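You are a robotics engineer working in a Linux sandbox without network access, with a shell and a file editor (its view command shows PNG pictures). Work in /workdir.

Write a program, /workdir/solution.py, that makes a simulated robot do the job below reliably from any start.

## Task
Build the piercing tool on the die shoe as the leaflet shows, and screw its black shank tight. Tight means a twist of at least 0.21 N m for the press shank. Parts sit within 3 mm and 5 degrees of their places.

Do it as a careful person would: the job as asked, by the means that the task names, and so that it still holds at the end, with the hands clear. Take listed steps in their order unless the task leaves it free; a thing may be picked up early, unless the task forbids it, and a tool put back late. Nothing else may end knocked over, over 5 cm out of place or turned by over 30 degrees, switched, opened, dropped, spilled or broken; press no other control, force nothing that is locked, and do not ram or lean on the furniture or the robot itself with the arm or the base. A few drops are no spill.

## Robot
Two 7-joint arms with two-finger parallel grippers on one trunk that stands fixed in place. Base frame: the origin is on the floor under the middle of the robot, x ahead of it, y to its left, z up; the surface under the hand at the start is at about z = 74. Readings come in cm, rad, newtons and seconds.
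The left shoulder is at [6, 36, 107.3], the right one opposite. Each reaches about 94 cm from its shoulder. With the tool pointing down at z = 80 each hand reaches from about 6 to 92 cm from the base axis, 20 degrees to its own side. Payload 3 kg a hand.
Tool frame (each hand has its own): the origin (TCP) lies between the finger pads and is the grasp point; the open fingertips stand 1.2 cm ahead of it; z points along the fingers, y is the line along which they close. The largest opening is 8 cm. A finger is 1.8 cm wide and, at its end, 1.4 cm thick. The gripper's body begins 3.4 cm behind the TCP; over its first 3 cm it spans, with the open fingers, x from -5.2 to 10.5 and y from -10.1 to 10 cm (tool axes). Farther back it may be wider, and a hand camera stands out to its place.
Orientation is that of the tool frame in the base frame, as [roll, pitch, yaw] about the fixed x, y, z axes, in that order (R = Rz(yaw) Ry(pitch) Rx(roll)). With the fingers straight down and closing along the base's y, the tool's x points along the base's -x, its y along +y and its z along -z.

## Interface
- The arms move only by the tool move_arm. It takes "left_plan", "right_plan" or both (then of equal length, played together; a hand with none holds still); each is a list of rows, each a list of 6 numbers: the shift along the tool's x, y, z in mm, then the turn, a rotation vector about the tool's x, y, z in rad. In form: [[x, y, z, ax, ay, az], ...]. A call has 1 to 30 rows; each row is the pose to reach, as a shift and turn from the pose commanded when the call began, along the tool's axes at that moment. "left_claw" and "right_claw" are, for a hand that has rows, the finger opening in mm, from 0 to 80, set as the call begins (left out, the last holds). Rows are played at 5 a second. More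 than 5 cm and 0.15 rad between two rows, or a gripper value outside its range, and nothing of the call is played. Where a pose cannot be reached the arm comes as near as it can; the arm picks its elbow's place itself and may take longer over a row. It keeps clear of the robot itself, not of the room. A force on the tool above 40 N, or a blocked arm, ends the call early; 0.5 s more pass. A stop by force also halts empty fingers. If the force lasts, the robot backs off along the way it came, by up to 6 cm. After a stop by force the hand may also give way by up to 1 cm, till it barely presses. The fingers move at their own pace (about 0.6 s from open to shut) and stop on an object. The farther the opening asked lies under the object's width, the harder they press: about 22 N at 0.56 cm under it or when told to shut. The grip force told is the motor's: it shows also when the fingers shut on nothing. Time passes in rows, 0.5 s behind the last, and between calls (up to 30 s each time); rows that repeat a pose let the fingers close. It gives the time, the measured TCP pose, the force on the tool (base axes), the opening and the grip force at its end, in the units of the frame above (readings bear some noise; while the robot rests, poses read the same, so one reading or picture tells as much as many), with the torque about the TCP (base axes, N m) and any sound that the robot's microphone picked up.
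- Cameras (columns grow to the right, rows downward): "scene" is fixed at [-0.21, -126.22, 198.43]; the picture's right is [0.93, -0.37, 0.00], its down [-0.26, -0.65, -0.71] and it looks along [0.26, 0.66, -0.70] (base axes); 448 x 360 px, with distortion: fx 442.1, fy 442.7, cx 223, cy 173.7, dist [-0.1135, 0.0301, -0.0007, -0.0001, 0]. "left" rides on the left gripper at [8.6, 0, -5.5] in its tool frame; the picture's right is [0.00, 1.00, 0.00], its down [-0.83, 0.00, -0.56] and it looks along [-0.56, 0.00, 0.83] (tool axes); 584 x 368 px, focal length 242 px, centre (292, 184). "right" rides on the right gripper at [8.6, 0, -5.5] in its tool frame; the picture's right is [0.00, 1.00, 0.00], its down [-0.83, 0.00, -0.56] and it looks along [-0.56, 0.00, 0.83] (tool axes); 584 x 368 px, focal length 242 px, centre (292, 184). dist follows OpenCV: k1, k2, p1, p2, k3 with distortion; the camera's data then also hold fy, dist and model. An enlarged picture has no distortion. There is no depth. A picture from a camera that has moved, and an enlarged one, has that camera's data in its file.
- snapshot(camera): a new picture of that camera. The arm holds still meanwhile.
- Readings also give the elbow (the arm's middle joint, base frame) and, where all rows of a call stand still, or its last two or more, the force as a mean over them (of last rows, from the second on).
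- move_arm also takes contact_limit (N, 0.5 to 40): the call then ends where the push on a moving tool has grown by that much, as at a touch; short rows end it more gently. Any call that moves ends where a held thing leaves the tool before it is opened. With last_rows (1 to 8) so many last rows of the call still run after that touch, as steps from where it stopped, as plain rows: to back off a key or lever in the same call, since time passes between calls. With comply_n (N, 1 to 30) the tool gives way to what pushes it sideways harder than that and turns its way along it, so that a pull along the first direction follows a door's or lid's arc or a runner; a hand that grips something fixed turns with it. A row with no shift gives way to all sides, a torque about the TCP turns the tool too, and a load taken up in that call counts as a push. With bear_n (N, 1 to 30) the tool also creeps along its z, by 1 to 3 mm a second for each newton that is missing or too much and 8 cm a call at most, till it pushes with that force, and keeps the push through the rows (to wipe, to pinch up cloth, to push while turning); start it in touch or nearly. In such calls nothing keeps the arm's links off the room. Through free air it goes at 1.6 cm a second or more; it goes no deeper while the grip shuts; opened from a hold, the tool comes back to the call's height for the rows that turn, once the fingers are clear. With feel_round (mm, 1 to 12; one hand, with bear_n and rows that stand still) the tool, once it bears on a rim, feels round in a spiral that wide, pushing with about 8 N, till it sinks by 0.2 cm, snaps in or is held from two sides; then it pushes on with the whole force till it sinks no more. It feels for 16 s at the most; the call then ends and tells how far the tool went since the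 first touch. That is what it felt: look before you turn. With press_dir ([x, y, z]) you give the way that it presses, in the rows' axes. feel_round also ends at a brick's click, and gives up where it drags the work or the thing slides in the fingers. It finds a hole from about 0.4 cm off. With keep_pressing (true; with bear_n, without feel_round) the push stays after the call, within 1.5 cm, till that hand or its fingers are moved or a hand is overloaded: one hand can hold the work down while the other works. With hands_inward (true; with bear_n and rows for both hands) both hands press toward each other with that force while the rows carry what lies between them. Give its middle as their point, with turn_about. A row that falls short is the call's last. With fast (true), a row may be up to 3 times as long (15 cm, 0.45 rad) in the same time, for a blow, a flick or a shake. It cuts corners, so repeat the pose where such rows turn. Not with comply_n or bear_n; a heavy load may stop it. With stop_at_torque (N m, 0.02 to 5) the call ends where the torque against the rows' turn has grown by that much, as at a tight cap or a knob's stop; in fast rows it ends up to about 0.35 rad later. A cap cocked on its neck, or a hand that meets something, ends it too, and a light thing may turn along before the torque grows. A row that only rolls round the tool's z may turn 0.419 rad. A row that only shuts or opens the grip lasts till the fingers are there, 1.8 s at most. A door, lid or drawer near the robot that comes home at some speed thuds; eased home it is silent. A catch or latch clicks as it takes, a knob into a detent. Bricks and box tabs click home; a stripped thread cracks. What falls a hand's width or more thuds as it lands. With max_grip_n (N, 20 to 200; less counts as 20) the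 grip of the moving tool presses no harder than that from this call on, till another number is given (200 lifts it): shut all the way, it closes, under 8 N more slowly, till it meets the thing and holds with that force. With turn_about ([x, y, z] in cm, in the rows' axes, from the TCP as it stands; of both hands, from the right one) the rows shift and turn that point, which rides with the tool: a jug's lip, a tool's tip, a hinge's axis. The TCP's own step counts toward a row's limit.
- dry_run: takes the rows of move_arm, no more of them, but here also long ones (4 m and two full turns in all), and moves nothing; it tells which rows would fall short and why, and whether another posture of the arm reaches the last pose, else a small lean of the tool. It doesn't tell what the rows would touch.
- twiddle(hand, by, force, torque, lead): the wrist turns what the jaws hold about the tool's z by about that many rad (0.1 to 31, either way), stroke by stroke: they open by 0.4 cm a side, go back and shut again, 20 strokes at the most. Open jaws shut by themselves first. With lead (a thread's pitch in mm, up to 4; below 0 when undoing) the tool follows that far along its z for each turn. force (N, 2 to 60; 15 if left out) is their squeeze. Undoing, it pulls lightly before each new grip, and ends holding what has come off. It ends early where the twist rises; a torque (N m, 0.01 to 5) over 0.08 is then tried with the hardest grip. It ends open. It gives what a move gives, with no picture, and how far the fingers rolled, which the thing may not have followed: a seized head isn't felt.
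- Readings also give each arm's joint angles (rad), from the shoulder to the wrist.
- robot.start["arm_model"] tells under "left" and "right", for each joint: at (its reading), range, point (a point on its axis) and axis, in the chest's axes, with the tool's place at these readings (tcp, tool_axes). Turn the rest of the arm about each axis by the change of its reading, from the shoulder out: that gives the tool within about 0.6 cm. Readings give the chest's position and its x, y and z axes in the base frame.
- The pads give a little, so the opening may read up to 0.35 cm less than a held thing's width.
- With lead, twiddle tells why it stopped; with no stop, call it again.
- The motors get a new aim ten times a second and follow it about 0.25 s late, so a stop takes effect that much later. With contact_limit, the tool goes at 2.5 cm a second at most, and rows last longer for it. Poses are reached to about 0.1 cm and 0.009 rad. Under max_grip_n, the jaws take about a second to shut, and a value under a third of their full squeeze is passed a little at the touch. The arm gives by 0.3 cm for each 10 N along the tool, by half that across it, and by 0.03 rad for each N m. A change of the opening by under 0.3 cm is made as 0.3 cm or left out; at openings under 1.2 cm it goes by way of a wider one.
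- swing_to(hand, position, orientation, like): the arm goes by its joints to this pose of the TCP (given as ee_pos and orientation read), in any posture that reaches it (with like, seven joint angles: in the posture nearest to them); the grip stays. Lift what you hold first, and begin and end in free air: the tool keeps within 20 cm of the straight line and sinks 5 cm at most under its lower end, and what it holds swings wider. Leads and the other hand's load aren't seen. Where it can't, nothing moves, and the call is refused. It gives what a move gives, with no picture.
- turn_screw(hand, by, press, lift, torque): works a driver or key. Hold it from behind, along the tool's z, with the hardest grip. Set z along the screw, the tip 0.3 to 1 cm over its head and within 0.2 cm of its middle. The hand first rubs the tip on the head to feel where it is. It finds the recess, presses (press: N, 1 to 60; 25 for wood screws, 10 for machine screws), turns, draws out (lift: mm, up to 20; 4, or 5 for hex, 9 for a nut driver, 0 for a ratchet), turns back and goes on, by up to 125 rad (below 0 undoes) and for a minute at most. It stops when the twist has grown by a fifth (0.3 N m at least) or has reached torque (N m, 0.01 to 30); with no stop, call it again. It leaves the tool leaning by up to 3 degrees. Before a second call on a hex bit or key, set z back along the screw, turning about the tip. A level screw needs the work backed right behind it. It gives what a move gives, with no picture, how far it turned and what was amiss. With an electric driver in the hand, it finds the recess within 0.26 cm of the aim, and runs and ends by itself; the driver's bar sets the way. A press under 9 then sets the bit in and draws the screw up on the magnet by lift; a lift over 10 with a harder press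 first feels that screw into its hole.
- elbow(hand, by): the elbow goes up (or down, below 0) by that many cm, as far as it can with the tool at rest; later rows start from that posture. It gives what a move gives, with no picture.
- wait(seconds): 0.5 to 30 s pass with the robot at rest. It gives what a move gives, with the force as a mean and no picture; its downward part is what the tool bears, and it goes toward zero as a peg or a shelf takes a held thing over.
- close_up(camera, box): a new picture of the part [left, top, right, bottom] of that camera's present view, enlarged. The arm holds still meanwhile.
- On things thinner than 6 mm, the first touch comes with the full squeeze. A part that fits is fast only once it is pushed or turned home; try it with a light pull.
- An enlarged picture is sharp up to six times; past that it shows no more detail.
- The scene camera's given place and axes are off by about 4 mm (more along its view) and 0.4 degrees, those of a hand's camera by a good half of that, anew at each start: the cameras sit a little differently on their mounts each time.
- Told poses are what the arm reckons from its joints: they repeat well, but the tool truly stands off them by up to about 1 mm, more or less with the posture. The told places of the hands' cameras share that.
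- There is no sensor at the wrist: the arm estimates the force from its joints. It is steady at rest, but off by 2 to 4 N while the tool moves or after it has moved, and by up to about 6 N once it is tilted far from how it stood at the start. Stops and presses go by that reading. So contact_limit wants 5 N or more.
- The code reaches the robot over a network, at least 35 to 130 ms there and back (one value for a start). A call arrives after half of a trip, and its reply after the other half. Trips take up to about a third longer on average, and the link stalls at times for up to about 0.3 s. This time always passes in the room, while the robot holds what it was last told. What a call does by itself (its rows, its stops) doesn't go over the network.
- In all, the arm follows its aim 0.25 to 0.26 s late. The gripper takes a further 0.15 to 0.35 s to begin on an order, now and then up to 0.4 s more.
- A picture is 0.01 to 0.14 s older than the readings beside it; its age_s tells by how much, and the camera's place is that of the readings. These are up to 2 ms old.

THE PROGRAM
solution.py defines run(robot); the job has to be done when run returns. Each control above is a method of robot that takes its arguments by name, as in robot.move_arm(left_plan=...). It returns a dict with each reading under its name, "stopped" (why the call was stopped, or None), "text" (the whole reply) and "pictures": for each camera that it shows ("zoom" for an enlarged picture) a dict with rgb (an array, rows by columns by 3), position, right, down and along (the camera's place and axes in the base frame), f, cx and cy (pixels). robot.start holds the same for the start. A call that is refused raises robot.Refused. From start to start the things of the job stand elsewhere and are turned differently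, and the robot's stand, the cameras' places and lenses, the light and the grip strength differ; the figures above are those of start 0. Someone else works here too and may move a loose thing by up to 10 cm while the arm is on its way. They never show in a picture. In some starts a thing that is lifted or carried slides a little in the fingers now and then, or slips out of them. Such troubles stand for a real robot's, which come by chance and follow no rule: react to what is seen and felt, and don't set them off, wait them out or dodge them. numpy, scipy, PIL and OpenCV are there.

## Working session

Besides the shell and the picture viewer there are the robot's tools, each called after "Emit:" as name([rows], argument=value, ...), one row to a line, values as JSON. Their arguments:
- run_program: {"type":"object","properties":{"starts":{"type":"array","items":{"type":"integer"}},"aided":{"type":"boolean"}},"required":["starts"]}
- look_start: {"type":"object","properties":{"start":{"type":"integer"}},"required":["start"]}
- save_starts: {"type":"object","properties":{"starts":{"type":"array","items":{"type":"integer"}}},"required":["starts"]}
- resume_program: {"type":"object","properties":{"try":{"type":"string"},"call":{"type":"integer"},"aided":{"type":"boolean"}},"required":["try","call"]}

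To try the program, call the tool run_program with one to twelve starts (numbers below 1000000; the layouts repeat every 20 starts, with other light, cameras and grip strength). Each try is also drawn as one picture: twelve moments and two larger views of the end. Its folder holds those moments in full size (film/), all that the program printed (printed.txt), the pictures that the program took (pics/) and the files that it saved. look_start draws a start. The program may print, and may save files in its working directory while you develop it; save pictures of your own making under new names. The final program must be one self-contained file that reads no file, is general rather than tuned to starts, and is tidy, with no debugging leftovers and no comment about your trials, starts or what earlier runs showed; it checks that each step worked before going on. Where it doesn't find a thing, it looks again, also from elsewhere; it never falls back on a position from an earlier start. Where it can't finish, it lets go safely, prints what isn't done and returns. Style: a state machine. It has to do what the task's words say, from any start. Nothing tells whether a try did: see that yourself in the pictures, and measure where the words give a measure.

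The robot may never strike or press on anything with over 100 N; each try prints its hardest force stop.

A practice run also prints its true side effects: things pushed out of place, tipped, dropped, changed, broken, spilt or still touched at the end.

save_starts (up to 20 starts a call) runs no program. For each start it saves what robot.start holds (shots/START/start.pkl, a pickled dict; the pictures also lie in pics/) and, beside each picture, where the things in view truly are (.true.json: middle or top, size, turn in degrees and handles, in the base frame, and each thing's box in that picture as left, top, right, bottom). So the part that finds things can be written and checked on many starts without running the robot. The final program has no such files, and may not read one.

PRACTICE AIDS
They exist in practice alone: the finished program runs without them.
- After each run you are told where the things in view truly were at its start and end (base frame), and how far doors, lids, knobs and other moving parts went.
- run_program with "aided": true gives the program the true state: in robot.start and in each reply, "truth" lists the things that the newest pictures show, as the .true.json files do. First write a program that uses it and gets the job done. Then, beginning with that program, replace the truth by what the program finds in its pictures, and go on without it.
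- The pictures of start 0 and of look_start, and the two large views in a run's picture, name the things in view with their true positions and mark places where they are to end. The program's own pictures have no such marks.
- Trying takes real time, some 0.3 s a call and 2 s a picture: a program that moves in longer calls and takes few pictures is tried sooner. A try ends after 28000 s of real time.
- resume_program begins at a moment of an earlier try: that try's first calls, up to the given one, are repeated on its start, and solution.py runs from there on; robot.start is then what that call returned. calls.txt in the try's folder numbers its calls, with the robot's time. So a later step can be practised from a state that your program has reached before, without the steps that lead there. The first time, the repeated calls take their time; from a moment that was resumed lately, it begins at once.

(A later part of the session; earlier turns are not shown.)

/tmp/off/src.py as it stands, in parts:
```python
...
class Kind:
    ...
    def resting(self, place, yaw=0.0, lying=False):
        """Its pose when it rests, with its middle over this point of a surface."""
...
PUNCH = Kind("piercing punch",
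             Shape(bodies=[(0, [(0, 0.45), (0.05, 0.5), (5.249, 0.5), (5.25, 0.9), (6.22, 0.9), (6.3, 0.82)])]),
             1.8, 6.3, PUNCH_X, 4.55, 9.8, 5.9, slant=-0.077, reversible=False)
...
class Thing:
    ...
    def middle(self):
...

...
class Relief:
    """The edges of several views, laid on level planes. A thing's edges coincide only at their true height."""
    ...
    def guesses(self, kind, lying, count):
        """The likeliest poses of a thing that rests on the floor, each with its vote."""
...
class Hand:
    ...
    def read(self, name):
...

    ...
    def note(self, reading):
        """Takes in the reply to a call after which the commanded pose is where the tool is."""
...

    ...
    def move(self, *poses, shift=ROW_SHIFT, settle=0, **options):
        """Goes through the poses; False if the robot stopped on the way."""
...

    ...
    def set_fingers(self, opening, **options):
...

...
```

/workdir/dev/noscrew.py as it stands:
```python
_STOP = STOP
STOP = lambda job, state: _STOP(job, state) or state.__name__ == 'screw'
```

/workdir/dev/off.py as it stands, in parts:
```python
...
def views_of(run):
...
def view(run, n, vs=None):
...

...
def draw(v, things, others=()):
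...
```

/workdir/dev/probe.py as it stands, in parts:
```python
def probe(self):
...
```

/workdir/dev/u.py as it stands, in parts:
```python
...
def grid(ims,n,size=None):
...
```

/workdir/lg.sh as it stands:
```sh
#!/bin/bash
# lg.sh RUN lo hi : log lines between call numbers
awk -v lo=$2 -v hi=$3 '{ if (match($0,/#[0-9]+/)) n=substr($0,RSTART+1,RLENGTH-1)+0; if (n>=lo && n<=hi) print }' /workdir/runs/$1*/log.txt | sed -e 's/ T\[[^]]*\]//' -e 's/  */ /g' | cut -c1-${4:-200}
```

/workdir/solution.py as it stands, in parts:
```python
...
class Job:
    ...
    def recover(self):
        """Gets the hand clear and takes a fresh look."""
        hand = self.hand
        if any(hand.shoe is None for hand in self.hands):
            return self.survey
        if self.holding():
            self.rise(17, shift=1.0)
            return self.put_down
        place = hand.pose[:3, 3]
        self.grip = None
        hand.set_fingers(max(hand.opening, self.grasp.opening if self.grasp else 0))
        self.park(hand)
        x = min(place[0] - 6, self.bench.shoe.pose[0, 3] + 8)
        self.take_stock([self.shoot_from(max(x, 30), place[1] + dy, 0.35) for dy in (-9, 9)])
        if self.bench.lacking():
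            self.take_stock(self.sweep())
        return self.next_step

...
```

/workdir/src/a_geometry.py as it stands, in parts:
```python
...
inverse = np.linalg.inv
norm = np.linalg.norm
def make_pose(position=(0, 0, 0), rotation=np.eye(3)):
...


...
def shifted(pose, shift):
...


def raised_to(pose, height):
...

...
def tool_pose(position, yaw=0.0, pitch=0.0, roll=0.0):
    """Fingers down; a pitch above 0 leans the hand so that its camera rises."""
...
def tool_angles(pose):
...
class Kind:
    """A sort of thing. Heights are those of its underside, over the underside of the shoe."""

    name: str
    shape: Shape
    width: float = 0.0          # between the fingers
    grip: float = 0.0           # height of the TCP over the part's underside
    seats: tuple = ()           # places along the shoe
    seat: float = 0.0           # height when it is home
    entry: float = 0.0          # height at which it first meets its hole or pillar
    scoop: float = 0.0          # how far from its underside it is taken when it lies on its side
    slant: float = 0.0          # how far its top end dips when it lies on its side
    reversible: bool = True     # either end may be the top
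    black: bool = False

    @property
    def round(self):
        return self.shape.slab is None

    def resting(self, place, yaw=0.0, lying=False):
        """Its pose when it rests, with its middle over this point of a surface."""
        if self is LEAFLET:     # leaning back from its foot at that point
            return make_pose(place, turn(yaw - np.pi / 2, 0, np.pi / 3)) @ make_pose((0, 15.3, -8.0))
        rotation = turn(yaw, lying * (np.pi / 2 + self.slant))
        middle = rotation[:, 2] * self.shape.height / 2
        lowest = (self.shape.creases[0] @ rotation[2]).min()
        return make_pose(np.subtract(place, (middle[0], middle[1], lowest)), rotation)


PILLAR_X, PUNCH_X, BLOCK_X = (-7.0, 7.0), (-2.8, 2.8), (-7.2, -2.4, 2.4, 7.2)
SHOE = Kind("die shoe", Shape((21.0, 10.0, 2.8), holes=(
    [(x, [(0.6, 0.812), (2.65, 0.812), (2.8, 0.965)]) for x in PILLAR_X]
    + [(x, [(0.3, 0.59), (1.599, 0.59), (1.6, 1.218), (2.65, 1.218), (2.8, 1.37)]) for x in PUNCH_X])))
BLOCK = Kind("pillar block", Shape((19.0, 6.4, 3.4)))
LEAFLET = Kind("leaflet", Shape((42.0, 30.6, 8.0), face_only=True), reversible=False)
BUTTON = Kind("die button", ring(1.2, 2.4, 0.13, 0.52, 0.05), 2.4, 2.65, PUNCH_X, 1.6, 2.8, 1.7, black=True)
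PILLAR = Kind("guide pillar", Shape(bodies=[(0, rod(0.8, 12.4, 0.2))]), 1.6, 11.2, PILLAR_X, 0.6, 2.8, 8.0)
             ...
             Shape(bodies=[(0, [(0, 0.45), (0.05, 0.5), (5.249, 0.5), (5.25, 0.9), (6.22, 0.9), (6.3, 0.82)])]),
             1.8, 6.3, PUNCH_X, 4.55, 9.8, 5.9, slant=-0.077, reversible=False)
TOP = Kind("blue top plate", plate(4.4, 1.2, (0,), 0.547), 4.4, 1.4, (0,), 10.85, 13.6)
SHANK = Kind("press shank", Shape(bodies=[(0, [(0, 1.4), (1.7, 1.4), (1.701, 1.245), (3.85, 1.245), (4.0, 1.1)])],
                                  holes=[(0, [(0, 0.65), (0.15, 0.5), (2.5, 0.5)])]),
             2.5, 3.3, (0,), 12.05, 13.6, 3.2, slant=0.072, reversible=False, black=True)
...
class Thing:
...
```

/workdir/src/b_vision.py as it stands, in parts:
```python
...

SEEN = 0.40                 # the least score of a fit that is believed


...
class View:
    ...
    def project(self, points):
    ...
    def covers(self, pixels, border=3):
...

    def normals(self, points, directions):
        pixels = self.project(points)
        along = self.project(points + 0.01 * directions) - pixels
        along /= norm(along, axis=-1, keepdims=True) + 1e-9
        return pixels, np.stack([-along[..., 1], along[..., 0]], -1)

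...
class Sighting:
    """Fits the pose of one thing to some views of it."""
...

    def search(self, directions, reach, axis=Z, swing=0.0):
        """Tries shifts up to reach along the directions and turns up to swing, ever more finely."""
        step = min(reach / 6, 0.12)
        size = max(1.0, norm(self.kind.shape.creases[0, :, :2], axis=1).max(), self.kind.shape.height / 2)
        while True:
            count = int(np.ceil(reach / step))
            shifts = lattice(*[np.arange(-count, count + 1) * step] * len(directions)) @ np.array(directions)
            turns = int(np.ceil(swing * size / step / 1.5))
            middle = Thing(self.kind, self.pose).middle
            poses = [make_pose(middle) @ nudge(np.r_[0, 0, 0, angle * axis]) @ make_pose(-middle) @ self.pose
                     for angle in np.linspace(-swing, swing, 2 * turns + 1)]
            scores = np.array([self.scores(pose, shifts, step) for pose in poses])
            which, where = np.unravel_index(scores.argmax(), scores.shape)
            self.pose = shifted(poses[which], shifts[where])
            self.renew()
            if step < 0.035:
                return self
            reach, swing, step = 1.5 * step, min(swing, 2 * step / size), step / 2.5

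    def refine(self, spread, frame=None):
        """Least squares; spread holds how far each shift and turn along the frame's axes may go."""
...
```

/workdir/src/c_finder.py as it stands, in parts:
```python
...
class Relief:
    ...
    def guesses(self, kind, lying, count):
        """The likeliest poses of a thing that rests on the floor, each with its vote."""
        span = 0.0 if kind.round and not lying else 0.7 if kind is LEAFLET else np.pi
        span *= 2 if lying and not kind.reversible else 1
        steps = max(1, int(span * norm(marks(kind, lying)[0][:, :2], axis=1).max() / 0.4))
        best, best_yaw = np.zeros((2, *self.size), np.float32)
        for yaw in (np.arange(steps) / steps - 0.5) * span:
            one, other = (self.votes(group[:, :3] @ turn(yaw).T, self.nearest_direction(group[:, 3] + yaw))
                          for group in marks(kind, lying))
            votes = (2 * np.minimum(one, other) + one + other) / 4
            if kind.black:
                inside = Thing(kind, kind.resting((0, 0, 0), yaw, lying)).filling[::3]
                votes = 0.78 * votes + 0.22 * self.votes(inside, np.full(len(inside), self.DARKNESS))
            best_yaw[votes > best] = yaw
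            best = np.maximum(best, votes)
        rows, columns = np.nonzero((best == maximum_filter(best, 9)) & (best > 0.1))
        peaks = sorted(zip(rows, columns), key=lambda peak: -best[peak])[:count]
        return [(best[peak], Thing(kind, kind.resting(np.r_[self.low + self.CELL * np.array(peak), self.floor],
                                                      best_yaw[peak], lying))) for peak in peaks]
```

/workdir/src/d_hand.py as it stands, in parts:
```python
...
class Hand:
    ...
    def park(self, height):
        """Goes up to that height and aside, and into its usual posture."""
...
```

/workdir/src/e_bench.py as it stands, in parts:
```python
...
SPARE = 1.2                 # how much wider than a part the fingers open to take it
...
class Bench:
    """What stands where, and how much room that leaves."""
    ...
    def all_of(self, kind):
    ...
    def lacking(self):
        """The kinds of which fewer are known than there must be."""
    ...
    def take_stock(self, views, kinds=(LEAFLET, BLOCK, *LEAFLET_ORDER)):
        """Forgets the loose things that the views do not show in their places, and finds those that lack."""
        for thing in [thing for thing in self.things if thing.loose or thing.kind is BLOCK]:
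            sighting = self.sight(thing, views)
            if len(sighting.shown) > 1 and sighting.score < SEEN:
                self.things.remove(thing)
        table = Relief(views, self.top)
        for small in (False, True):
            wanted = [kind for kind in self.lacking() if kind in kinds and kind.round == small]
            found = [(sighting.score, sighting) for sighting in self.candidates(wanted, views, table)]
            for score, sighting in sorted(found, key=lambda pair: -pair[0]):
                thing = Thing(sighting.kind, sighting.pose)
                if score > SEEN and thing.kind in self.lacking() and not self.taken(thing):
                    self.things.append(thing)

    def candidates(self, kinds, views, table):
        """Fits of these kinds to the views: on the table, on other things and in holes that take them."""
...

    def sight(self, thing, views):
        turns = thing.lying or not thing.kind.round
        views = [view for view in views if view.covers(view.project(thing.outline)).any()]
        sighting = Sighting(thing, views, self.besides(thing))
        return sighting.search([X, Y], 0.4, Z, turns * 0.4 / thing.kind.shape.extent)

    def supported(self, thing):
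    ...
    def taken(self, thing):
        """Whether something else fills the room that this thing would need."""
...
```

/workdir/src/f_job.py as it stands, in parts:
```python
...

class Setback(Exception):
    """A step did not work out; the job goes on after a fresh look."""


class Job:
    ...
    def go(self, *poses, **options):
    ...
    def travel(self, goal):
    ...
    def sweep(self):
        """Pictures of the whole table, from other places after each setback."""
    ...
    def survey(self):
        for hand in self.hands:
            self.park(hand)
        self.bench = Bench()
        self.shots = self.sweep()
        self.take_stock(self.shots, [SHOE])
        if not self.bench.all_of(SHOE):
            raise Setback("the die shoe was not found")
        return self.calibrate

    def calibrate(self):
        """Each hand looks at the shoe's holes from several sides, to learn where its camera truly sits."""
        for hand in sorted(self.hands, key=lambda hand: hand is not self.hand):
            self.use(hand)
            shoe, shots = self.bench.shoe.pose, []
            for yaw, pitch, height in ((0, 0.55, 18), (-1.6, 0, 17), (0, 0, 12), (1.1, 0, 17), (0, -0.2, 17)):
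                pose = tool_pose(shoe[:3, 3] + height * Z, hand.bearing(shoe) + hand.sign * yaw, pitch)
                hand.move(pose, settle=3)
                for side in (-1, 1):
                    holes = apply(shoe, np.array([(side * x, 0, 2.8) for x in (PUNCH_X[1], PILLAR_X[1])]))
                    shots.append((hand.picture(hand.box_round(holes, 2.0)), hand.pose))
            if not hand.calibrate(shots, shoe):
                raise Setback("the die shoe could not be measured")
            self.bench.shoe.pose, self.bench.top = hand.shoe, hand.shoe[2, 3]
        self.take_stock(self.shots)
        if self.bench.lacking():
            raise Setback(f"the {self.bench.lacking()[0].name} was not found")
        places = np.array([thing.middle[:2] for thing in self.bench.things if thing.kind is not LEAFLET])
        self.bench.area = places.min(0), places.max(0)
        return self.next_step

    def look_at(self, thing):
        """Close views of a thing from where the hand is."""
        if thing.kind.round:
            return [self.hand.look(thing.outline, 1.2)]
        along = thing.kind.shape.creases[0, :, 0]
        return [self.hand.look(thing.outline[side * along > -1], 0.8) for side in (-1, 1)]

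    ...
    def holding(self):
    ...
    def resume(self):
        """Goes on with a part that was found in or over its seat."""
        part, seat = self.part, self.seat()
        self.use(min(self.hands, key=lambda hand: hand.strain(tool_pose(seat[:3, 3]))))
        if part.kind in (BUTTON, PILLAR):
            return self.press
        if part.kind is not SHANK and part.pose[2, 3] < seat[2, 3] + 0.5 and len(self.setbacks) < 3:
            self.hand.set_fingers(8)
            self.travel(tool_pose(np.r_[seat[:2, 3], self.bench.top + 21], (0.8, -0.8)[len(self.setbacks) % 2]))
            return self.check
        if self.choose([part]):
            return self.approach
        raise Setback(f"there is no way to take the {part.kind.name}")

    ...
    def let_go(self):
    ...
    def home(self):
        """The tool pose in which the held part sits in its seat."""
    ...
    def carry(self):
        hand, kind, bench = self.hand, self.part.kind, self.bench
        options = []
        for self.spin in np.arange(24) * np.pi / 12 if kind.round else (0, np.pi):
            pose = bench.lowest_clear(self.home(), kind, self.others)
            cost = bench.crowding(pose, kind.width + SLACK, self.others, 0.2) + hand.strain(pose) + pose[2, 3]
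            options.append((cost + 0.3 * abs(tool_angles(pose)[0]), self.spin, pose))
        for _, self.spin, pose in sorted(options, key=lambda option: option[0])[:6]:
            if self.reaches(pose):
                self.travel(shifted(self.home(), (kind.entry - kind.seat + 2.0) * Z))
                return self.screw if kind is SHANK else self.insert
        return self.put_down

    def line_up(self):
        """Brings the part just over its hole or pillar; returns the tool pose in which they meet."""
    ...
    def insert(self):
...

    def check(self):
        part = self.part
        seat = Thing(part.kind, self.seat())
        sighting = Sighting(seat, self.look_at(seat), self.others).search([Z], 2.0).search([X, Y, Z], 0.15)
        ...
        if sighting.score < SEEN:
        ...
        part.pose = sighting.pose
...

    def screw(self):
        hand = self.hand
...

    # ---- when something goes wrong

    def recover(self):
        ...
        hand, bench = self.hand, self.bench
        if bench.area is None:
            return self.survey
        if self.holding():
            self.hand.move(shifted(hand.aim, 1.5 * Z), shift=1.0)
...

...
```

```bash
cd /workdir; python3 - <<'EOF'
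import re
def sub(f,a,b,n=1):
    s=open(f).read(); assert s.count(a)>=1,(f,a); open(f,'w').write(s.replace(a,b) if n==0 else s.replace(a,b,n))
g='src/a_geometry.py'
sub(g,'''    black: bool = False
''','''    shade: tuple = (1.0, 1.0)   # how much a fit counts where the picture is bright, and where it is dark
''')
sub(g,'black=True','shade=BLACK',0)
sub(g,'''1.8, 6.3, PUNCH_X, 4.55, 9.8, 5.9, slant=-0.077, reversible=False)''','''1.8, 6.3, PUNCH_X, 4.55, 9.8, 5.9, slant=-0.077, reversible=False, shade=BRIGHT)''')
sub(g,'''PILLAR_X, PUNCH_X, BLOCK_X =''','''BLACK, BRIGHT = (0.65, 1.4), (1.0, 0.35)
PILLAR_X, PUNCH_X, BLOCK_X =''')
sub('src/c_finder.py','if kind.black:','if kind.shade == BLACK:')
v='src/b_vision.py'
sub(v,'''    def normals(self, points, directions):''','''    def dark(self, points):
        """For those of the points that lie in the picture: whether it is dark there."""
        pixels = self.project(points)
        columns, rows = pixels[self.covers(pixels)].round().astype(int).T
        return self.rgb[rows, columns, 0] < 0.5 * np.median(self.rgb[::4, ::4, 0])

    def normals(self, points, directions):''')
sub(v,'''    def search(self, directions''','''    @property
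    def belief(self):
        """The score, raised or lowered as the picture's shade suits the kind; for wide views."""
        dark = np.concatenate([[0.5]] + [view.dark(Thing(self.kind, self.pose).filling) for view, _ in self.shown])
        return self.score * np.interp(dark.mean(), (0, 1), self.kind.shade)

    def search(self, directions''')
e='src/e_bench.py'
sub(e,'and sighting.score < SEEN:','and sighting.belief < SEEN:')
sub(e,'''            found = [(sighting.score, sighting) for sighting in self.candidates(wanted, views, table)]
            for score, sighting in sorted(found, key=lambda pair: -pair[0]):
                thing = Thing(sighting.kind, sighting.pose)
                if score > SEEN and''','''            found = [(sighting.belief, sighting) for sighting in self.candidates(wanted, views, table)]
            for belief, sighting in sorted(found, key=lambda pair: -pair[0]):
                thing = Thing(sighting.kind, sighting.pose)
                if belief > SEEN and''')
f='src/f_job.py'
s=open(f).read()
a=s.index('    def screw(self):'); b=s.index('    # ---- when something goes wrong')
s=s[:a]+'''    # ---- screwing

    def set_on(self):
        """Sets the shank on its stud."""
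        hand = self.hand
        for _ in range(3):
            entry = self.line_up()
            hand.move(shifted(entry, -1.3 * Z), shift=0.15, contact_limit=7)
            if entry[2, 3] - hand.pose[2, 3] > 0.3 and self.holding():
                self.part.pose = raised_to(self.seat(), (hand.pose @ self.grip)[2, 3])
                return self.screw
            self.go(shifted(entry, 1.8 * Z), shift=0.8, settle=1)
        raise Setback("the press shank does not go on its stud")

    def straddle(self):
        """Puts the open fingers round the shank on its stud, with the tool's axis along the thread."""
        hand = self.hand
        pose = tool_pose(np.r_[self.seat()[:2, 3], self.part.pose[2, 3] + SHANK.grip], tool_angles(hand.aim)[0])
        hand.set_fingers(SHANK.width + SPARE)
        self.grip = None
        if norm((pose - hand.pose)[:3, 3]) > 2:
            self.travel(shifted(pose, 3 * Z))
        self.go(pose, shift=0.5, contact_limit=12, settle=1)

    def twiddle(self, way, torque):
        hand = self.hand
        hand.note(self.robot.twiddle(hand=hand.side, by=31 * way, force=22, torque=torque, lead=THREAD_PITCH * way))
        return hand.reading["text"]

    def screw(self):
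        self.straddle()
        tight = any("rose to the torque" in self.twiddle(1, TIGHT) for _ in range(4))
        self.probe() if hasattr(self, 'probe') else 0
        self.let_go()
        if not tight:
            raise Setback("the press shank did not get tight")
        return self.check if self.height_over_seat() < 0.3 else self.unscrew

    def unscrew(self):
        """Takes a shank off again that jammed before it was home."""
        hand = self.hand
        self.setbacks.append("the press shank jams on its thread")
        self.straddle()
        self.twiddle(-1, 3 * TIGHT)
        if hand.opening > SHANK.width + 0.3:
            raise Setback("the press shank does not come off again")
        self.grip = inverse(tool_pose(SHANK.grip * Z))
        self.go(shifted(hand.aim, 2 * Z), shift=0.5, contact_limit=10)
        return self.carry

'''+s[b:]
s=s.replace('return self.screw if kind is SHANK else self.insert','return self.set_on if kind is SHANK else self.insert')
a=s.index('    def check(self):'); b=s.index('    # ---- screwing')
s=s[:a]+'''    def height_over_seat(self):
        """Looks for the part in or over its seat and updates its pose."""
        part = self.part
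        seat = Thing(part.kind, self.seat())
        sighting = Sighting(seat, self.look_at(seat), self.others).search([Z], 2.0).search([X, Y, Z], 0.15)
        sighting.refine([0.05, 0.05, 0.2, 0.01, 0.01, 0.005 * (not part.kind.round)])
        if sighting.score < SEEN:
            raise Setback(f"the {part.kind.name} is not in its place")
        part.pose = sighting.pose
        return part.pose[2, 3] - seat.pose[2, 3]

    def check(self):
        if self.height_over_seat() > 0.3:
            raise Setback(f"the {self.part.kind.name} is not home")
        self.part.built_in = True
        self.steps.pop(0)
        self.setbacks = []
        return self.next_step

'''+s[b:]
s=s.replace('''        if part.kind is not SHANK and part.pose[2, 3] <''','''        if part.kind is SHANK:
            return self.screw
        if part.pose[2, 3] <''')
s=s.replace('''

class Setback(Exception):''','''
TIGHT = 0.3                 # N m, with a margin over the 0.21 asked for
THREAD_PITCH = 1.5          # mm


class Setback(Exception):''',1)
open(f,'w').write(s)
EOF
sed -i "s/state.__name__ == 'screw'/state.__name__ == 'set_on'/" dev/noscrew.py
cat > t.py <<'EOF'
import sys,re,time; sys.path.insert(0,'/workdir/dev')
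from off import *
for r in sys.argv[1:]:
    v0,things,_=survey(r,False); vs,_,_=survey(r)
    b=Bench(); t0=time.time(); b.take_stock(v0,[SHOE]); t1=time.time(); b.take_stock(vs)
    out=[]
    for t in b.things:
        u=min([u for u in things if u.kind is t.kind],key=lambda u:norm(u.middle-t.middle),default=None)
        out.append(f"{t.kind.name.split()[-1]}{'L'*bool(t.lying)} {b.sight(t,vs).belief*100:.0f}:{norm((u.middle-t.middle)[:2]) if u else -1:.1f}")
    print(r,f'{t1-t0:.0f}+{time.time()-t1:.0f}s',[k.name for k in b.lacking()],*out,sep=', ')
EOF
python3 t.py 022 020 019 017_start12; ./mk.sh dev/probe.py
```

```text
022, 3+23s, [], shoe 75:0.1, leafletL 92:0.2, plate 89:0.1, plate 85:0.1, plate 76:0.0, block 86:0.1, button 103:0.1, collar 86:0.1, spring 84:0.1, button 84:0.1, spring 83:0.1, collar 76:0.1, punch 69:0.1, pillar 67:0.1, punch 65:0.0, pillar 62:0.1, shankL 52:0.1
020, 2+22s, [], shoe 74:0.2, block 93:0.2, plate 90:0.1, plate 86:0.1, leafletL 81:0.3, plate 79:0.1, button 99:0.1, button 88:0.2, collar 88:0.1, spring 86:0.2, collar 84:0.2, spring 80:0.1, punch 69:0.1, punch 69:0.1, shankL 67:0.1, pillar 58:0.2, pillar 56:0.2
019, 3+20s, [], shoe 72:0.3, plate 93:0.1, leafletL 93:0.1, plate 88:0.1, plate 83:0.1, block 83:0.0, button 110:0.2, collar 88:0.0, spring 83:0.2, spring 82:0.1, collar 78:0.2, button 69:0.1, punch 68:0.1, punch 61:0.2, pillar 61:0.1, pillar 58:0.1, shankL 51:0.0
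017_start12, 3+20s, [], shoe 75:0.3, leafletL 98:0.1, plate 91:0.2, plate 87:0.1, block 81:0.0, plate 80:0.1, button 104:0.1, button 96:0.1, collar 88:0.1, spring 86:0.1, spring 85:0.1, collar 85:0.1, pillar 70:0.0, punch 69:0.1, punch 68:0.0, pillar 65:0.0, shankL 63:0.1
1592 solution.py
```

Emit:
run_program(starts=[23])

```text
start 23: the program ran to its end; ended at 108 s after 62 calls; force stops 0; side effects: none; picture: runs/023_start23/film.png
truly, at the start (base frame, cm): guide pillar middle [56.7, 32.6, 80.8], turned -100.0 degrees; die button middle [28.2, -12.0, 75.2], turned -94.0 degrees; bronze pillar collar middle [54.1, 1.8, 74.8], turned 149.0 degrees; red rubber spring middle [31.5, 6.2, 75.5], turned -45.0 degrees; piercing punch middle [47.7, 10.6, 77.1], turned 60.0 degrees; guide pillar middle [55.9, 27.9, 80.8], turned -100.0 degrees; die button middle [30.4, -1.9, 75.2], turned 127.0 degrees; bronze pillar collar middle [36.6, 25.6, 74.8], turned -15.0 degrees; red rubber spring middle [30.2, 13.4, 75.5], turned 94.0 degrees; piercing punch middle [39.6, 12.5, 77.1], turned 115.0 degrees; yellow stripper plate middle [29.5, -26.8, 74.5], turned -90.0 degrees; punch plate middle [45.2, -41.8, 76.6], turned 122.0 degrees; blue top plate middle [57.4, -23.3, 74.6], turned 11.0 degrees; press shank middle [42.8, -21.3, 75.4], turned 80.0 degrees; pillar block middle [55.5, 25.5, 75.7], turned -100.0 degrees; leaflet middle [72.6, 6.1, 87.3], turned -91.0 degrees
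truly, at the end (base frame, cm): guide pillar middle [56.7, 32.6, 80.8], turned -100.0 degrees; die button middle [28.2, -12.0, 75.2], turned -94.0 degrees; bronze pillar collar middle [54.1, 1.8, 74.8], turned 149.0 degrees; red rubber spring middle [31.5, 6.2, 75.5], turned -45.0 degrees; piercing punch middle [47.7, 10.6, 77.1], turned 60.0 degrees; guide pillar middle [55.9, 27.9, 80.8], turned -100.0 degrees; die button middle [30.4, -1.9, 75.2], turned 127.0 degrees; bronze pillar collar middle [36.6, 25.6, 74.8], turned -15.0 degrees; red rubber spring middle [30.2, 13.4, 75.5], turned 94.0 degrees; piercing punch middle [39.6, 12.5, 77.1], turned 115.0 degrees; yellow stripper plate middle [29.5, -26.8, 74.5], turned -90.0 degrees; punch plate middle [45.2, -41.8, 76.6], turned 122.0 degrees; blue top plate middle [57.4, -23.3, 74.6], turned 11.0 degrees; press shank middle [42.8, -21.3, 75.4], turned 80.0 degrees
setback 60 the piercing punch was not found
FAILED IndexError('list index out of range')
```

```bash
cd /workdir; tail -42 runs/023*/log.txt | cut -c1-220; ls runs/023*/pics | head -30
```

```text
    #24 33s  r  p[ 61.17 -12.05 107.98] a[ 0.    8.   -0.16] F[ 0.2 -2.6 -2. ] T[0.08 0.08 0.12] o8.02 g0.0 el137
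    #26 34s  r  p[ 51.03 -12.13 106.73] a[-0.   24.9  -0.36] F[-0.5 -0.6 -1.8] T[0.   0.01 0.06] o8.02 g0.1 el139
    #28 36s  r  p[ 38.63 -12.07 105.62] a[-0.   41.9  -0.04] F[ 0.4 -0.9 -1.6] T[-0.02  0.08 -0.08] o8.02 g0.0 el140
STATE calibrate  #29 real 29 cpu 3
    #30 41s  r  p[42.16 -4.9  92.03] a[ 0.71 54.8   0.16] F[-0.6 -3.3 -0.8] T[ 0.13 -0.26 -0.26] o8.02 g0.1 el135
    #33 45s  r  p[42.08 -4.92 90.99] a[ 2.31 -0.   -0.36] F[ 0.4 -0.9 -0.9] T[-0.07  0.02  0.  ] o8.02 g0.1 el138
    #36 49s  r  p[42.1  -4.95 85.99] a[0.71 0.2  0.56] F[ 0.4 -2.9 -0.8] T[-0.03  0.02  0.11] o8.02 g0.1 el137
    #39 52s  r  p[42.15 -4.92 91.04] a[-0.39 -0.4   0.16] F[-0.1 -2.7 -4.3] T[0.08 0.14 0.11] o8.02 g0.0 el138
    #42 56s  r  p[42.18 -4.96 91.  ] a[  0.71 -19.9   -0.04] F[ 0.8 -1.8 -0.5] T[0.12 0.   0.2 ] o8.02 g0.1 el139
CAL right True mount [ 8.56 -0.   -5.39] off [-0.07  0.09 -0.07] lens [-0.21 -0.08 -0.6 ] rv[ 0.07  0.22 -0.27] shoe [42.05 -4.98 74.06] rv[  -0.01   -0.02 -156.96]
    #45 62s  r  p[ 37.94 -61.99 109.37] a[-0.    0.    0.46] F[ 0.8 -1.3 -1.5] T[-0.12  0.11  0.04] o8.02 g0.1 el138
    #46 67s  l  p[42.02 -5.   92.08] a[-0.85 54.8  -0.36] F[-0.2  0.1 -0.2] T[-0.15  0.17  0.01] o8.02 g0.1 el131
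    #49 71s  l  p[42.02 -4.96 91.09] a[-2.45  0.3   0.36] F[ 0.  -1.  -1.2] T[-0.11 -0.03  0.18] o8.02 g0.1 el136
    #52 75s  l  p[42.06 -4.99 86.07] a[-0.85  0.1  -0.16] F[-0.3 -0.7 -0.5] T[ 0.17 -0.11  0.03] o8.02 g0.1 el134
    #55 78s  l  p[42.03 -5.   91.12] a[ 0.25  0.2  -0.16] F[-0.2  0.  -2.1] T[-0.15 -0.18 -0.04] o8.02 g0.0 el136
    #58 81s  l  p[42.1  -4.96 91.04] a[ -0.85 -20.2    0.36] F[-0.3 -0.3 -1. ] T[-0.32 -0.23  0.32] o8.02 g0.0 el137
CAL left True mount [ 8.57  0.01 -5.48] off [-0.03  0.09  0.  ] lens [-0.15 -0.02 -0.02] rv[ 0.2   0.2  -0.46] shoe [42.02 -5.08 74.08] rv[  -0.02   -0.03 -156.82]
SETBACK the piercing punch was not found
STATE recover  #60 real 87 cpu 27
STATE survey  #60 real 87 cpu 27
    #61 107s  l  p[ 38.07  62.03 109.34] a[-0.01  0.3   0.06] F[-1.6  2.1 -0.5] T[-0.29 -0.06  0.05] o8.02 g0.0 el139
    #62 108s  r  p[ 37.98 -62.   109.33] a[ 0.    0.   -0.04] F[ 0.6 -2.9 -1.1] T[0.02 0.09 0.18] o8.02 g0.0 el138
Traceback (most recent call last):
  File "solution.py", line 1576, in run
    state = job.step(state) if hasattr(job, 'step') else state()
            ~~~~~~~~^^^^^^^
  File "solution.py", line 1004, in step
    return state()
  File "solution.py", line 1094, in survey
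    self.shots = self.sweep()
                 ~~~~~~~~~~^^
  File "solution.py", line 1081, in sweep
    self.use(hand)
    ~~~~~~~~^^^^^^
  File "solution.py", line 1061, in use
    correction = hand.shoe @ inverse(self.bench.shoe.pose)
                                     ^^^^^^^^^^^^^^^
  File "solution.py", line 840, in shoe
    return self.all_of(SHOE)[0]
           ~~~~~~~~~~~~~~~~~^^^
IndexError: list index out of range

000_left.json
000_left.png
000_right.json
000_right.png
000_scene.json
000_scene.png
006_zoom.json
006_zoom.png
009_zoom.json
009_zoom.png
011_zoom.json
011_zoom.png
013_zoom.json
013_zoom.png
016_zoom.json
016_zoom.png
018_zoom.json
018_zoom.png
023_zoom.json
023_zoom.png
025_zoom.json
025_zoom.png
028_zoom.json
028_zoom.png
030_zoom.json
030_zoom.png
032_zoom.json
032_zoom.png
035_zoom.json
035_zoom.png
```

```bash
cd /workdir; cat >> dev/off.py <<'EOF'
def sweep_views(run, lo=0, hi=29):
    vs = views_of(run)
    return [view(run, n, vs) for n in sorted(vs) if lo <= n <= hi]
EOF
cat > t2.py <<'EOF'
import sys,re,time; sys.path.insert(0,'/workdir/dev')
from off import *
vs=sweep_views('023'); print(len(vs))
b=Bench(); b.top=74.07; b.take_stock(vs,[SHOE]); b.take_stock(vs)
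print([(t.kind.name.split()[-1],t.middle[:2].round(1).tolist(),round(b.sight(t,vs).belief,2)) for t in b.things if t.kind.round])
for p in [(47.7,10.6),(39.6,12.5)]:
    s=b.sight(Thing(PUNCH,PUNCH.resting((*p,74.07))),vs); print(p,s.score,s.belief,len(s.shown))
print([(round(float(v),2),t.middle[:2].round(1).tolist()) for v,t in Relief(vs,b.top).guesses(PUNCH,False,20)])
cv2.imwrite('/workdir/pics/m.png',grid([draw(v,[t for t in b.things if t.kind is PUNCH]) for v in vs[:6]],3))
EOF
python3 t2.py
```

```text
12
[('button', [28.2, -12.1], np.float64(0.97)), ('spring', [31.5, 6.2], np.float64(0.9)), ('spring', [30.2, 13.4], np.float64(0.89)), ('collar', [54.1, 1.8], np.float64(0.86)), ('collar', [36.6, 25.4], np.float64(0.82)), ('button', [30.4, -1.9], np.float64(0.82)), ('punch', [39.6, 12.5], np.float64(0.7)), ('pillar', [55.9, 27.8], np.float64(0.67)), ('shank', [42.9, -21.3], np.float64(0.62)), ('pillar', [56.7, 32.5], np.float64(0.63))]
(47.7, 10.6) 0.5392272071444026 0.538526211775115 6
(39.6, 12.5) 0.714732021377213 0.7136566144006038 6
[(0.52, [39.7, 12.6]), (0.51, [31.7, 6.8]), (0.46, [31.7, 4.4]), (0.44, [30.1, -30.8]), (0.42, [30.1, -22.0]), (0.42, [48.3, -46.4]), (0.42, [30.3, 13.2]), (0.4, [30.5, 15.4]), (0.39, [29.9, -34.0]), (0.37, [30.1, -18.8]), (0.37, [47.7, 10.6]), (0.33, [30.9, -0.6]), (0.32, [30.5, -2.8]), (0.3, [46.9, -46.2]), (0.3, [28.7, -12.0]), (0.29, [28.5, -14.2]), (0.28, [30.3, 11.2]), (0.26, [28.5, -9.8]), (0.25, [21.5, 30.8]), (0.24, [31.7, 0.6])]
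```

View /workdir/pics/m.png

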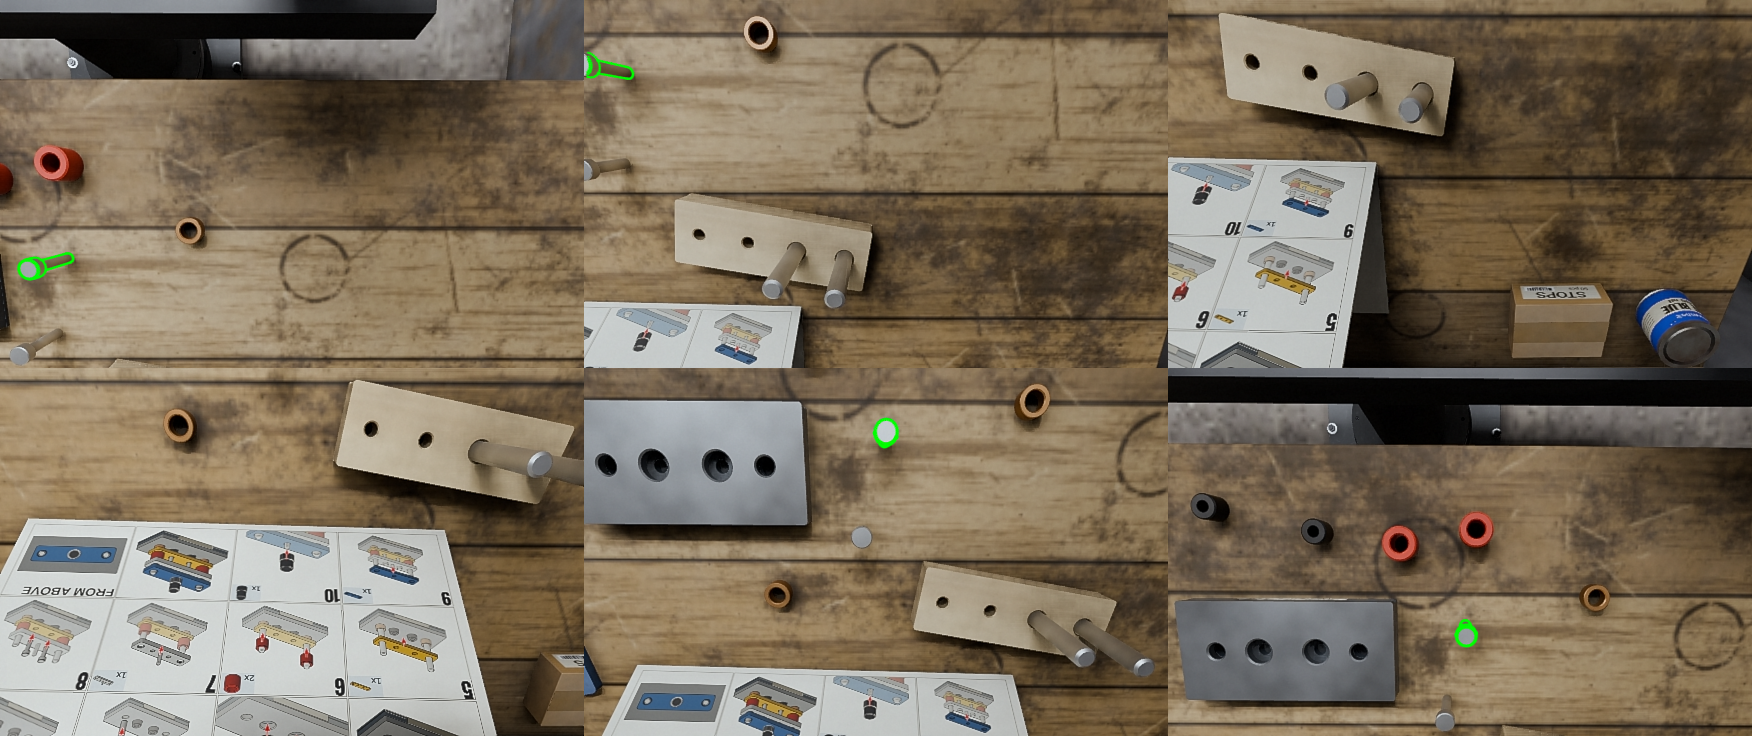

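```bash
cd /workdir; cat > dev/ed.py <<'EOF'
def sub(f,a,b,n=1):
    f='/workdir/'+f
    s=open(f).read(); assert s.count(a)>=1,(f,a); open(f,'w').write(s.replace(a,b) if n==0 else s.replace(a,b,n))
def between(f,a,b,new):
    f='/workdir/'+f
    s=open(f).read(); i=s.index(a); j=s.index(b,i+1); open(f,'w').write(s[:i]+new+s[j:])
A,B,C,D,E,F=['src/'+n for n in ('a_geometry.py','b_vision.py','c_finder.py','d_hand.py','e_bench.py','f_job.py')]
EOF
python3 - <<'EOF'
import sys; sys.path.insert(0,'/workdir/dev')
from ed import *
between(E,'        for small in (False, True):','    def sight(','''        for small, least, count in ((False, SURE, 4), (False, SEEN, 10), (True, SURE, 6), (True, SEEN, 24)):
            wanted = [kind for kind in self.lacking() if kind in kinds and kind.round == small]
            found = [(sighting.belief, sighting) for sighting in self.candidates(wanted, views, table, count)]
            for belief, sighting in sorted(found, key=lambda pair: -pair[0]):
                thing = Thing(sighting.kind, sighting.pose)
                if belief > least and thing.kind in self.lacking() and not self.taken(thing):
                    self.things.append(thing)

    def candidates(self, kinds, views, table, count):
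        """Fits of these kinds to the views: on the table, on other things and in holes that take them."""
        floors = [table] + [Relief(views, thing.pose[2, 3] + thing.kind.shape.slab[2], thing.outline)
                            for thing in self.things if kinds and not (thing.kind.round or thing.lying)]
        for kind in kinds:
            for lying in (False, True) if kind.round else (False,):
                guesses = [guess for floor in floors for guess in floor.guesses(kind, lying, 3 * count)]
                guesses = [thing for _, thing in sorted(guesses, key=lambda guess: -guess[0])
                           if self.supported(thing) and not self.taken(thing)]
                yield from (self.sight(thing, views) for thing in guesses[:count])
            for block in self.all_of(BLOCK) if kind is PILLAR else ():
                yield from (self.sight(Thing(kind, block.pose @ make_pose((x, 0, 0.6))), views) for x in BLOCK_X)
            for x in kind.seats if self.all_of(SHOE) else ():
                way = kind.entry - kind.seat
                halfway = Thing(kind, shifted(self.seat(kind, x), way / 2 * Z))
                yield Sighting(halfway, views, self.things).search([Z], way / 2 + 0.2)

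''')
sub(B,'''SEEN = 0.40                 # the least score of a fit that is believed
''','''SEEN, SURE = 0.40, 0.66      # the least score of a fit that is believed, and of one that needs no rivals tried
''')
sub(F,'''        for hand in self.hands:
            self.park(hand)
        self.bench = Bench()
''','''        for hand in self.hands:
            self.park(hand)
            hand.shoe = None
        self.bench = Bench()
''')
between(F,'''        self.take_stock(self.shots)
        if self.bench.lacking():''','    def look_at(','''        return self.find_parts

    def find_parts(self):
        self.take_stock(self.shots)
        if self.bench.lacking():
            raise Setback(f"the {self.bench.lacking()[0].name} was not found")
        places = np.array([thing.middle[:2] for thing in self.bench.things if thing.kind is not LEAFLET])
        self.bench.area = places.min(0), places.max(0)
        return self.next_step

''')
sub(F,'''        if bench.area is None:
            return self.survey
''','''        if any(hand.shoe is None for hand in self.hands):
            return self.survey
        if bench.area is None:
            self.shots = self.sweep()
            return self.find_parts
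''')
EOF
cat > t2.py <<'EOF'
import sys,re,time; sys.path.insert(0,'/workdir/dev')
from off import *
vs=sweep_views(sys.argv[1]); t0=time.time()
b=Bench(); b.top=74.07; b.take_stock(vs,[SHOE]); b.take_stock(vs)
print(round(time.time()-t0),[k.name for k in b.lacking()],*[f"{t.kind.name.split()[-1]}{t.middle[:2].round(1).tolist()}{b.sight(t,vs).belief:.2f}" for t in b.things])
EOF
python3 t2.py 023;  python3 t.py 022 019; ./mk.sh dev/probe.py
```

```text
32 [] shoe[42.1, -5.0]0.76 plate[57.4, -23.3]0.91 plate[29.6, -26.9]0.90 leaflet[74.2, 6.1]0.86 plate[45.3, -41.8]0.78 block[55.5, 25.5]0.86 button[28.2, -12.1]0.97 spring[31.5, 6.2]0.90 spring[30.2, 13.4]0.89 collar[54.1, 1.8]0.86 collar[36.6, 25.4]0.82 button[30.4, -1.9]0.82 punch[39.6, 12.5]0.70 pillar[55.9, 27.8]0.67 pillar[56.7, 32.5]0.63 shank[42.9, -21.3]0.62 punch[47.8, 10.6]0.53
022, 3+34s, [], shoe 75:0.1, leafletL 92:0.2, plate 89:0.1, plate 85:0.1, plate 76:0.0, block 86:0.1, button 103:0.1, collar 86:0.1, spring 84:0.1, button 84:0.1, spring 83:0.1, collar 76:0.1, punch 69:0.1, pillar 67:0.1, punch 65:0.0, pillar 62:0.1, shankL 52:0.1
019, 6+31s, [], shoe 72:0.3, plate 93:0.1, leafletL 93:0.1, plate 88:0.1, plate 83:0.1, block 83:0.0, button 110:0.2, collar 88:0.0, spring 83:0.2, spring 82:0.1, collar 78:0.2, button 69:0.1, punch 68:0.1, punch 61:0.2, pillar 61:0.1, pillar 58:0.1, shankL 51:0.0
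1599 solution.py
```

Emit:
run_program(starts=[23])

```text
start 23: the program ran to its end; ended at 652 s after 442 calls; force stops 0; side effects: none; picture: runs/024_start23/film.png
truly, at the start (base frame, cm): guide pillar middle [56.7, 32.6, 80.8], turned -100.0 degrees; die button middle [28.2, -12.0, 75.2], turned -94.0 degrees; bronze pillar collar middle [54.1, 1.8, 74.8], turned 149.0 degrees; red rubber spring middle [31.5, 6.2, 75.5], turned -45.0 degrees; piercing punch middle [47.7, 10.6, 77.1], turned 60.0 degrees; guide pillar middle [55.9, 27.9, 80.8], turned -100.0 degrees; die button middle [30.4, -1.9, 75.2], turned 127.0 degrees; bronze pillar collar middle [36.6, 25.6, 74.8], turned -15.0 degrees; red rubber spring middle [30.2, 13.4, 75.5], turned 94.0 degrees; piercing punch middle [39.6, 12.5, 77.1], turned 115.0 degrees; yellow stripper plate middle [29.5, -26.8, 74.5], turned -90.0 degrees; punch plate middle [45.2, -41.8, 76.6], turned 122.0 degrees; blue top plate middle [57.4, -23.3, 74.6], turned 11.0 degrees; press shank middle [42.8, -21.3, 75.4], turned 80.0 degrees; pillar block middle [55.5, 25.5, 75.7], turned -100.0 degrees; leaflet middle [72.6, 6.1, 87.3], turned -91.0 degrees
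truly, at the end (base frame, cm): guide pillar middle [42.0, -12.0, 80.8], turned -45.0 degrees; bronze pillar collar middle [42.0, 2.0, 77.6], turned 179.0 degrees; red rubber spring middle [42.0, -12.1, 80.9], turned -60.0 degrees; guide pillar middle [42.0, 2.0, 80.8], turned -30.0 degrees; red rubber spring middle [42.0, 2.0, 80.9], turned -26.0 degrees; yellow stripper plate middle [42.0, -5.0, 78.9], turned -90.0 degrees; punch plate middle [42.0, -5.0, 85.0], turned 90.0 degrees; blue top plate middle [42.0, -5.0, 85.5], turned 90.0 degrees; press shank middle [49.9, -30.6, 75.4], turned 75.0 degrees; die shoe middle [42.0, -5.0, 75.4], turned -90.0 degrees; carton middle [82.9, -54.8, 75.7], turned -94.0 degrees; leaflet middle [72.6, 6.1, 87.3], turned -91.0 degrees
setback 388 the press shank is not where it was
setback 406 the arm was stopped on its way
setback 424 the arm was stopped on its way
setback 442 the arm was stopped on its way
```

```bash
cd /workdir; ./lg.sh 024 372 410 190; cat runs/024*/log.txt | grep SEE | awk '{print $2,$3,$4,$5,$6,$7}' | grep -o "^[a-z_]* \| sc [0-9.]*\|sc [0-9.]*" | paste - - | sort | awk '{a[$1]=a[$1]" "$3} END{for(k in a) print k,a[k]}'
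```

```text
STATE take press shank move #372 real 625 cpu 64
 #373 534s r p[ 36.67 -25.47 79.96] a[ 1.95 -0.3 0.36] F[ 0.2 -1. -1.3] o3.69 g0.1 el138
 SEE measure press shank sc 0.66 n [202] at [ 37.82 -28.47 75.56] d [ 0.03 -0.01 -0.01] r [-0.03 -0.01 0.34]
 #375 535s r p[ 36.7 -25.52 78.49] a[ 1.95 -0.3 0.36] F[-1.2 -2.7 -0.1] o3.69 g0.1 el136
 #376 537s r {'contact_limit': 12} p[ 36.65 -25.54 75.44] a[ 1.95 0.5 -0.04] F[ 0.2 -2.3 -1.4] o3.69 g0.0 el134
 #377 538s r {'right_claw': 0.0, 'max_grip_n': 200} p[ 36.64 -25.49 75.46] a[ 1.95 0.5 -0.04] F[-0.2 -1.9 -1.9] o2.39 g36.8 el134
 #378 540s r p[ 36.64 -25.52 79.03] a[1.95 0.5 0.16] F[ 1.3 -0.5 -3.9] o2.39 g37.1 el137
STATE put_down press shank move #378 real 631 cpu 64
 SEE measure_grip press shank sc 0.68 n [178] at [ 37.79 -28.39 78.95] d [-0.03 0.1 -0.13] r [ 2.01 0.81 -0.04]
 GRIP [ 3.1 -0.01 0.05] was [ 3.21 -0. -0.08] turn [ 0. -2.16 0.04]
 #381 544s r p[ 48.17 -32.38 76.71] a[ 2.75 2.6 -0.56] F[-0.5 -2.8 -2.2] o2.39 g36.5 el133
 #382 546s r {'contact_limit': 8} p[ 48.16 -32.34 75.49] a[ 2.75 2.4 -0.56] F[ 1.7 -0.7 -1.8] o2.39 g36.8 el132
 #383 548s r {'right_claw': 32.0} p[ 48.16 -32.32 75.47] a[ 2.75 2.6 -0.56] F[ 1.9 -0.6 -0.2] o3.23 g0.0 el132
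 #384 550s r p[ 48.08 -32.24 91.56] a[ 2.75 2.5 -0.56] F[ 0.5 -1.2 -1.6] o3.19 g0.1 el139
STATE next_step press shank move #384 real 643 cpu 66
STATE approach press shank stand #385 real 644 cpu 66
 #386 552s r {'right_claw': 37.0} p[ 48.09 -32.22 91.56] a[ 2.75 2.5 -0.56] F[ 0.5 -1.2 -1.5] o3.72 g0.1 el139
 #387 558s r p[ 48.11 -32.29 89. ] a[-0.39 0. -0.16] F[ 0.3 -2.8 -0.8] o3.72 g0.0 el137
 SEE measure press shank sc 0.14 n [214] at [ 50.78 -33.37 75.58] d [-0.25 0.15 0. ] r [ 0. 0. 11.51]
SETBACK the press shank is not where it was
STATE recover press shank stand #388 real 649 cpu 66
 #389 559s r {'right_claw': 37.2} p[ 48.11 -32.28 88.99] a[-0.39 0. -0.16] F[ 0.4 -2.8 -0.9] o3.72 g0.0 el137
 #390 560s r p[ 48.05 -32.24 104.1 ] a[-0.39 -0.2 -0.16] F[-0.8 -1.3 -2.3] o3.72 g0.0 el135
 #391 562s r p[ 46.3 -23.24 99.96] a[-0. 35.1 -0.46] F[ 0.9 -0.7 -1.8] o3.72 g0.0 el138
 #393 564s r p[ 54.73 -32.26 99.57] a[ 0. 41.5 -0.04] F[ 0.5 0.2 -2.1] o3.72 g0.1 el135
 #395 566s r p[ 46.68 -41.28 100.33] a[ 0. 30. -0.36] F[ 1.2 -0.8 -0.5] o3.72 g0.1 el137
 #397 572s r p[ 38.09 -61.97 109.29] a[-0. 0. -0.16] F[ 0.8 -1.8 -2.7] o3.72 g0.1 el138
 #398 577s swing_to r {'hand': 'right', 'position': [38.01, -62.01, 109.31], 'orientation': [3.141592653589793, 0.0, 3.141592653589793], 'like': [-0.182, -0.48, -0.454, 2.45, -0.223, 1.138, 
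STATE next_step #398 real 666 cpu 69
STATE approach press shank stand #399 real 666 cpu 69
 #400 578s r {'right_claw': 37.0} p[ 38.03 -61.99 109.3 ] a[-0. 0. -0.16] F[ 0.2 -2.7 -1.5] o3.72 g0.1 el139
 #401 583s r p[ 48.66 -30.17 89.13] a[-0.26 0.2 -0.16] F[ 0.2 -2.2 -2.3] o3.72 g0.2 el139
 SEE measure press shank sc 0.59 n [212] at [ 51.96 -31.15 75.57] d [ 0.12 -0.04 -0.01] r [-0.01 -0.04 -0.01]
STATE take press shank stand #402 real 671 cpu 69
 #403 586s r p[ 48.82 -30.22 80.34] a[ -0.27 -56.2 0.36] F[ 0.5 -1.5 -0.9] o3.72 g0.1 el130
 SEE measure press shank sc 0.85 n [222] at [ 51.92 -31.1 75.54] d [-0.04 0.05 -0.03] r [0.01 0.03 0.11]
 #405 587s r p[ 48.81 -30.25 78.9 ] a[ -0.27 -56.2 0.16] F[ 0. -0.8 -1.5] o3.72 g0.0 el129
 #406 588s r {'contact_limit': 12} p[ 48.81 -30.24 78.91] a[ -0.27 -56.2 0.16] F[ 0. -0.8 -1.6] o3.72 g0.0 el129 right hand out of reach, approached as far as the arm can: row 1 (row 1: join
SETBACK the arm was stopped on its way
STATE recover press shank stand #406 real 674 cpu 69
 #407 588s r {'right_claw': 37.2} p[ 48.81 -30.24 78.91] a[ -0.27 -56.2 0.16] F[ 0. -0.9 -1.6] o3.72 g0.1 el129
 #408 591s r p[ 48.93 -30.21 103.91] a[ -0.26 -55.8 -0.16] F[ 0. -2.8 -1.3] o3.72 g0.0 el134
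 #409 595s r p[ 47.07 -21.18 99.92] a[-0. 35.7 -0.06] F[ 0.6 -2.8 -3.2] o3.72 g0.0 el139
height_over_seat  0.68 0.68 0.80 0.81 0.81 0.83 0.84 0.89 0.90 0.90 0.91 0.92 0.94
measure_grip  0.68 0.71 0.71 0.75 0.76 0.77 0.77 0.79 0.80 0.81 0.83 0.85 0.86 0.87 0.88 0.89
measure  0.14 0.58 0.59 0.60 0.61 0.62 0.66 0.66 0.71 0.82 0.82 0.82 0.83 0.83 0.83 0.84 0.85 0.86 0.86 0.86 0.86 0.88 0.89 0.90 0.90 0.91 0.91 0.92 0.92 0.93 0.93 0.94 0.95 0.96 0.96 0.96 0.97
```

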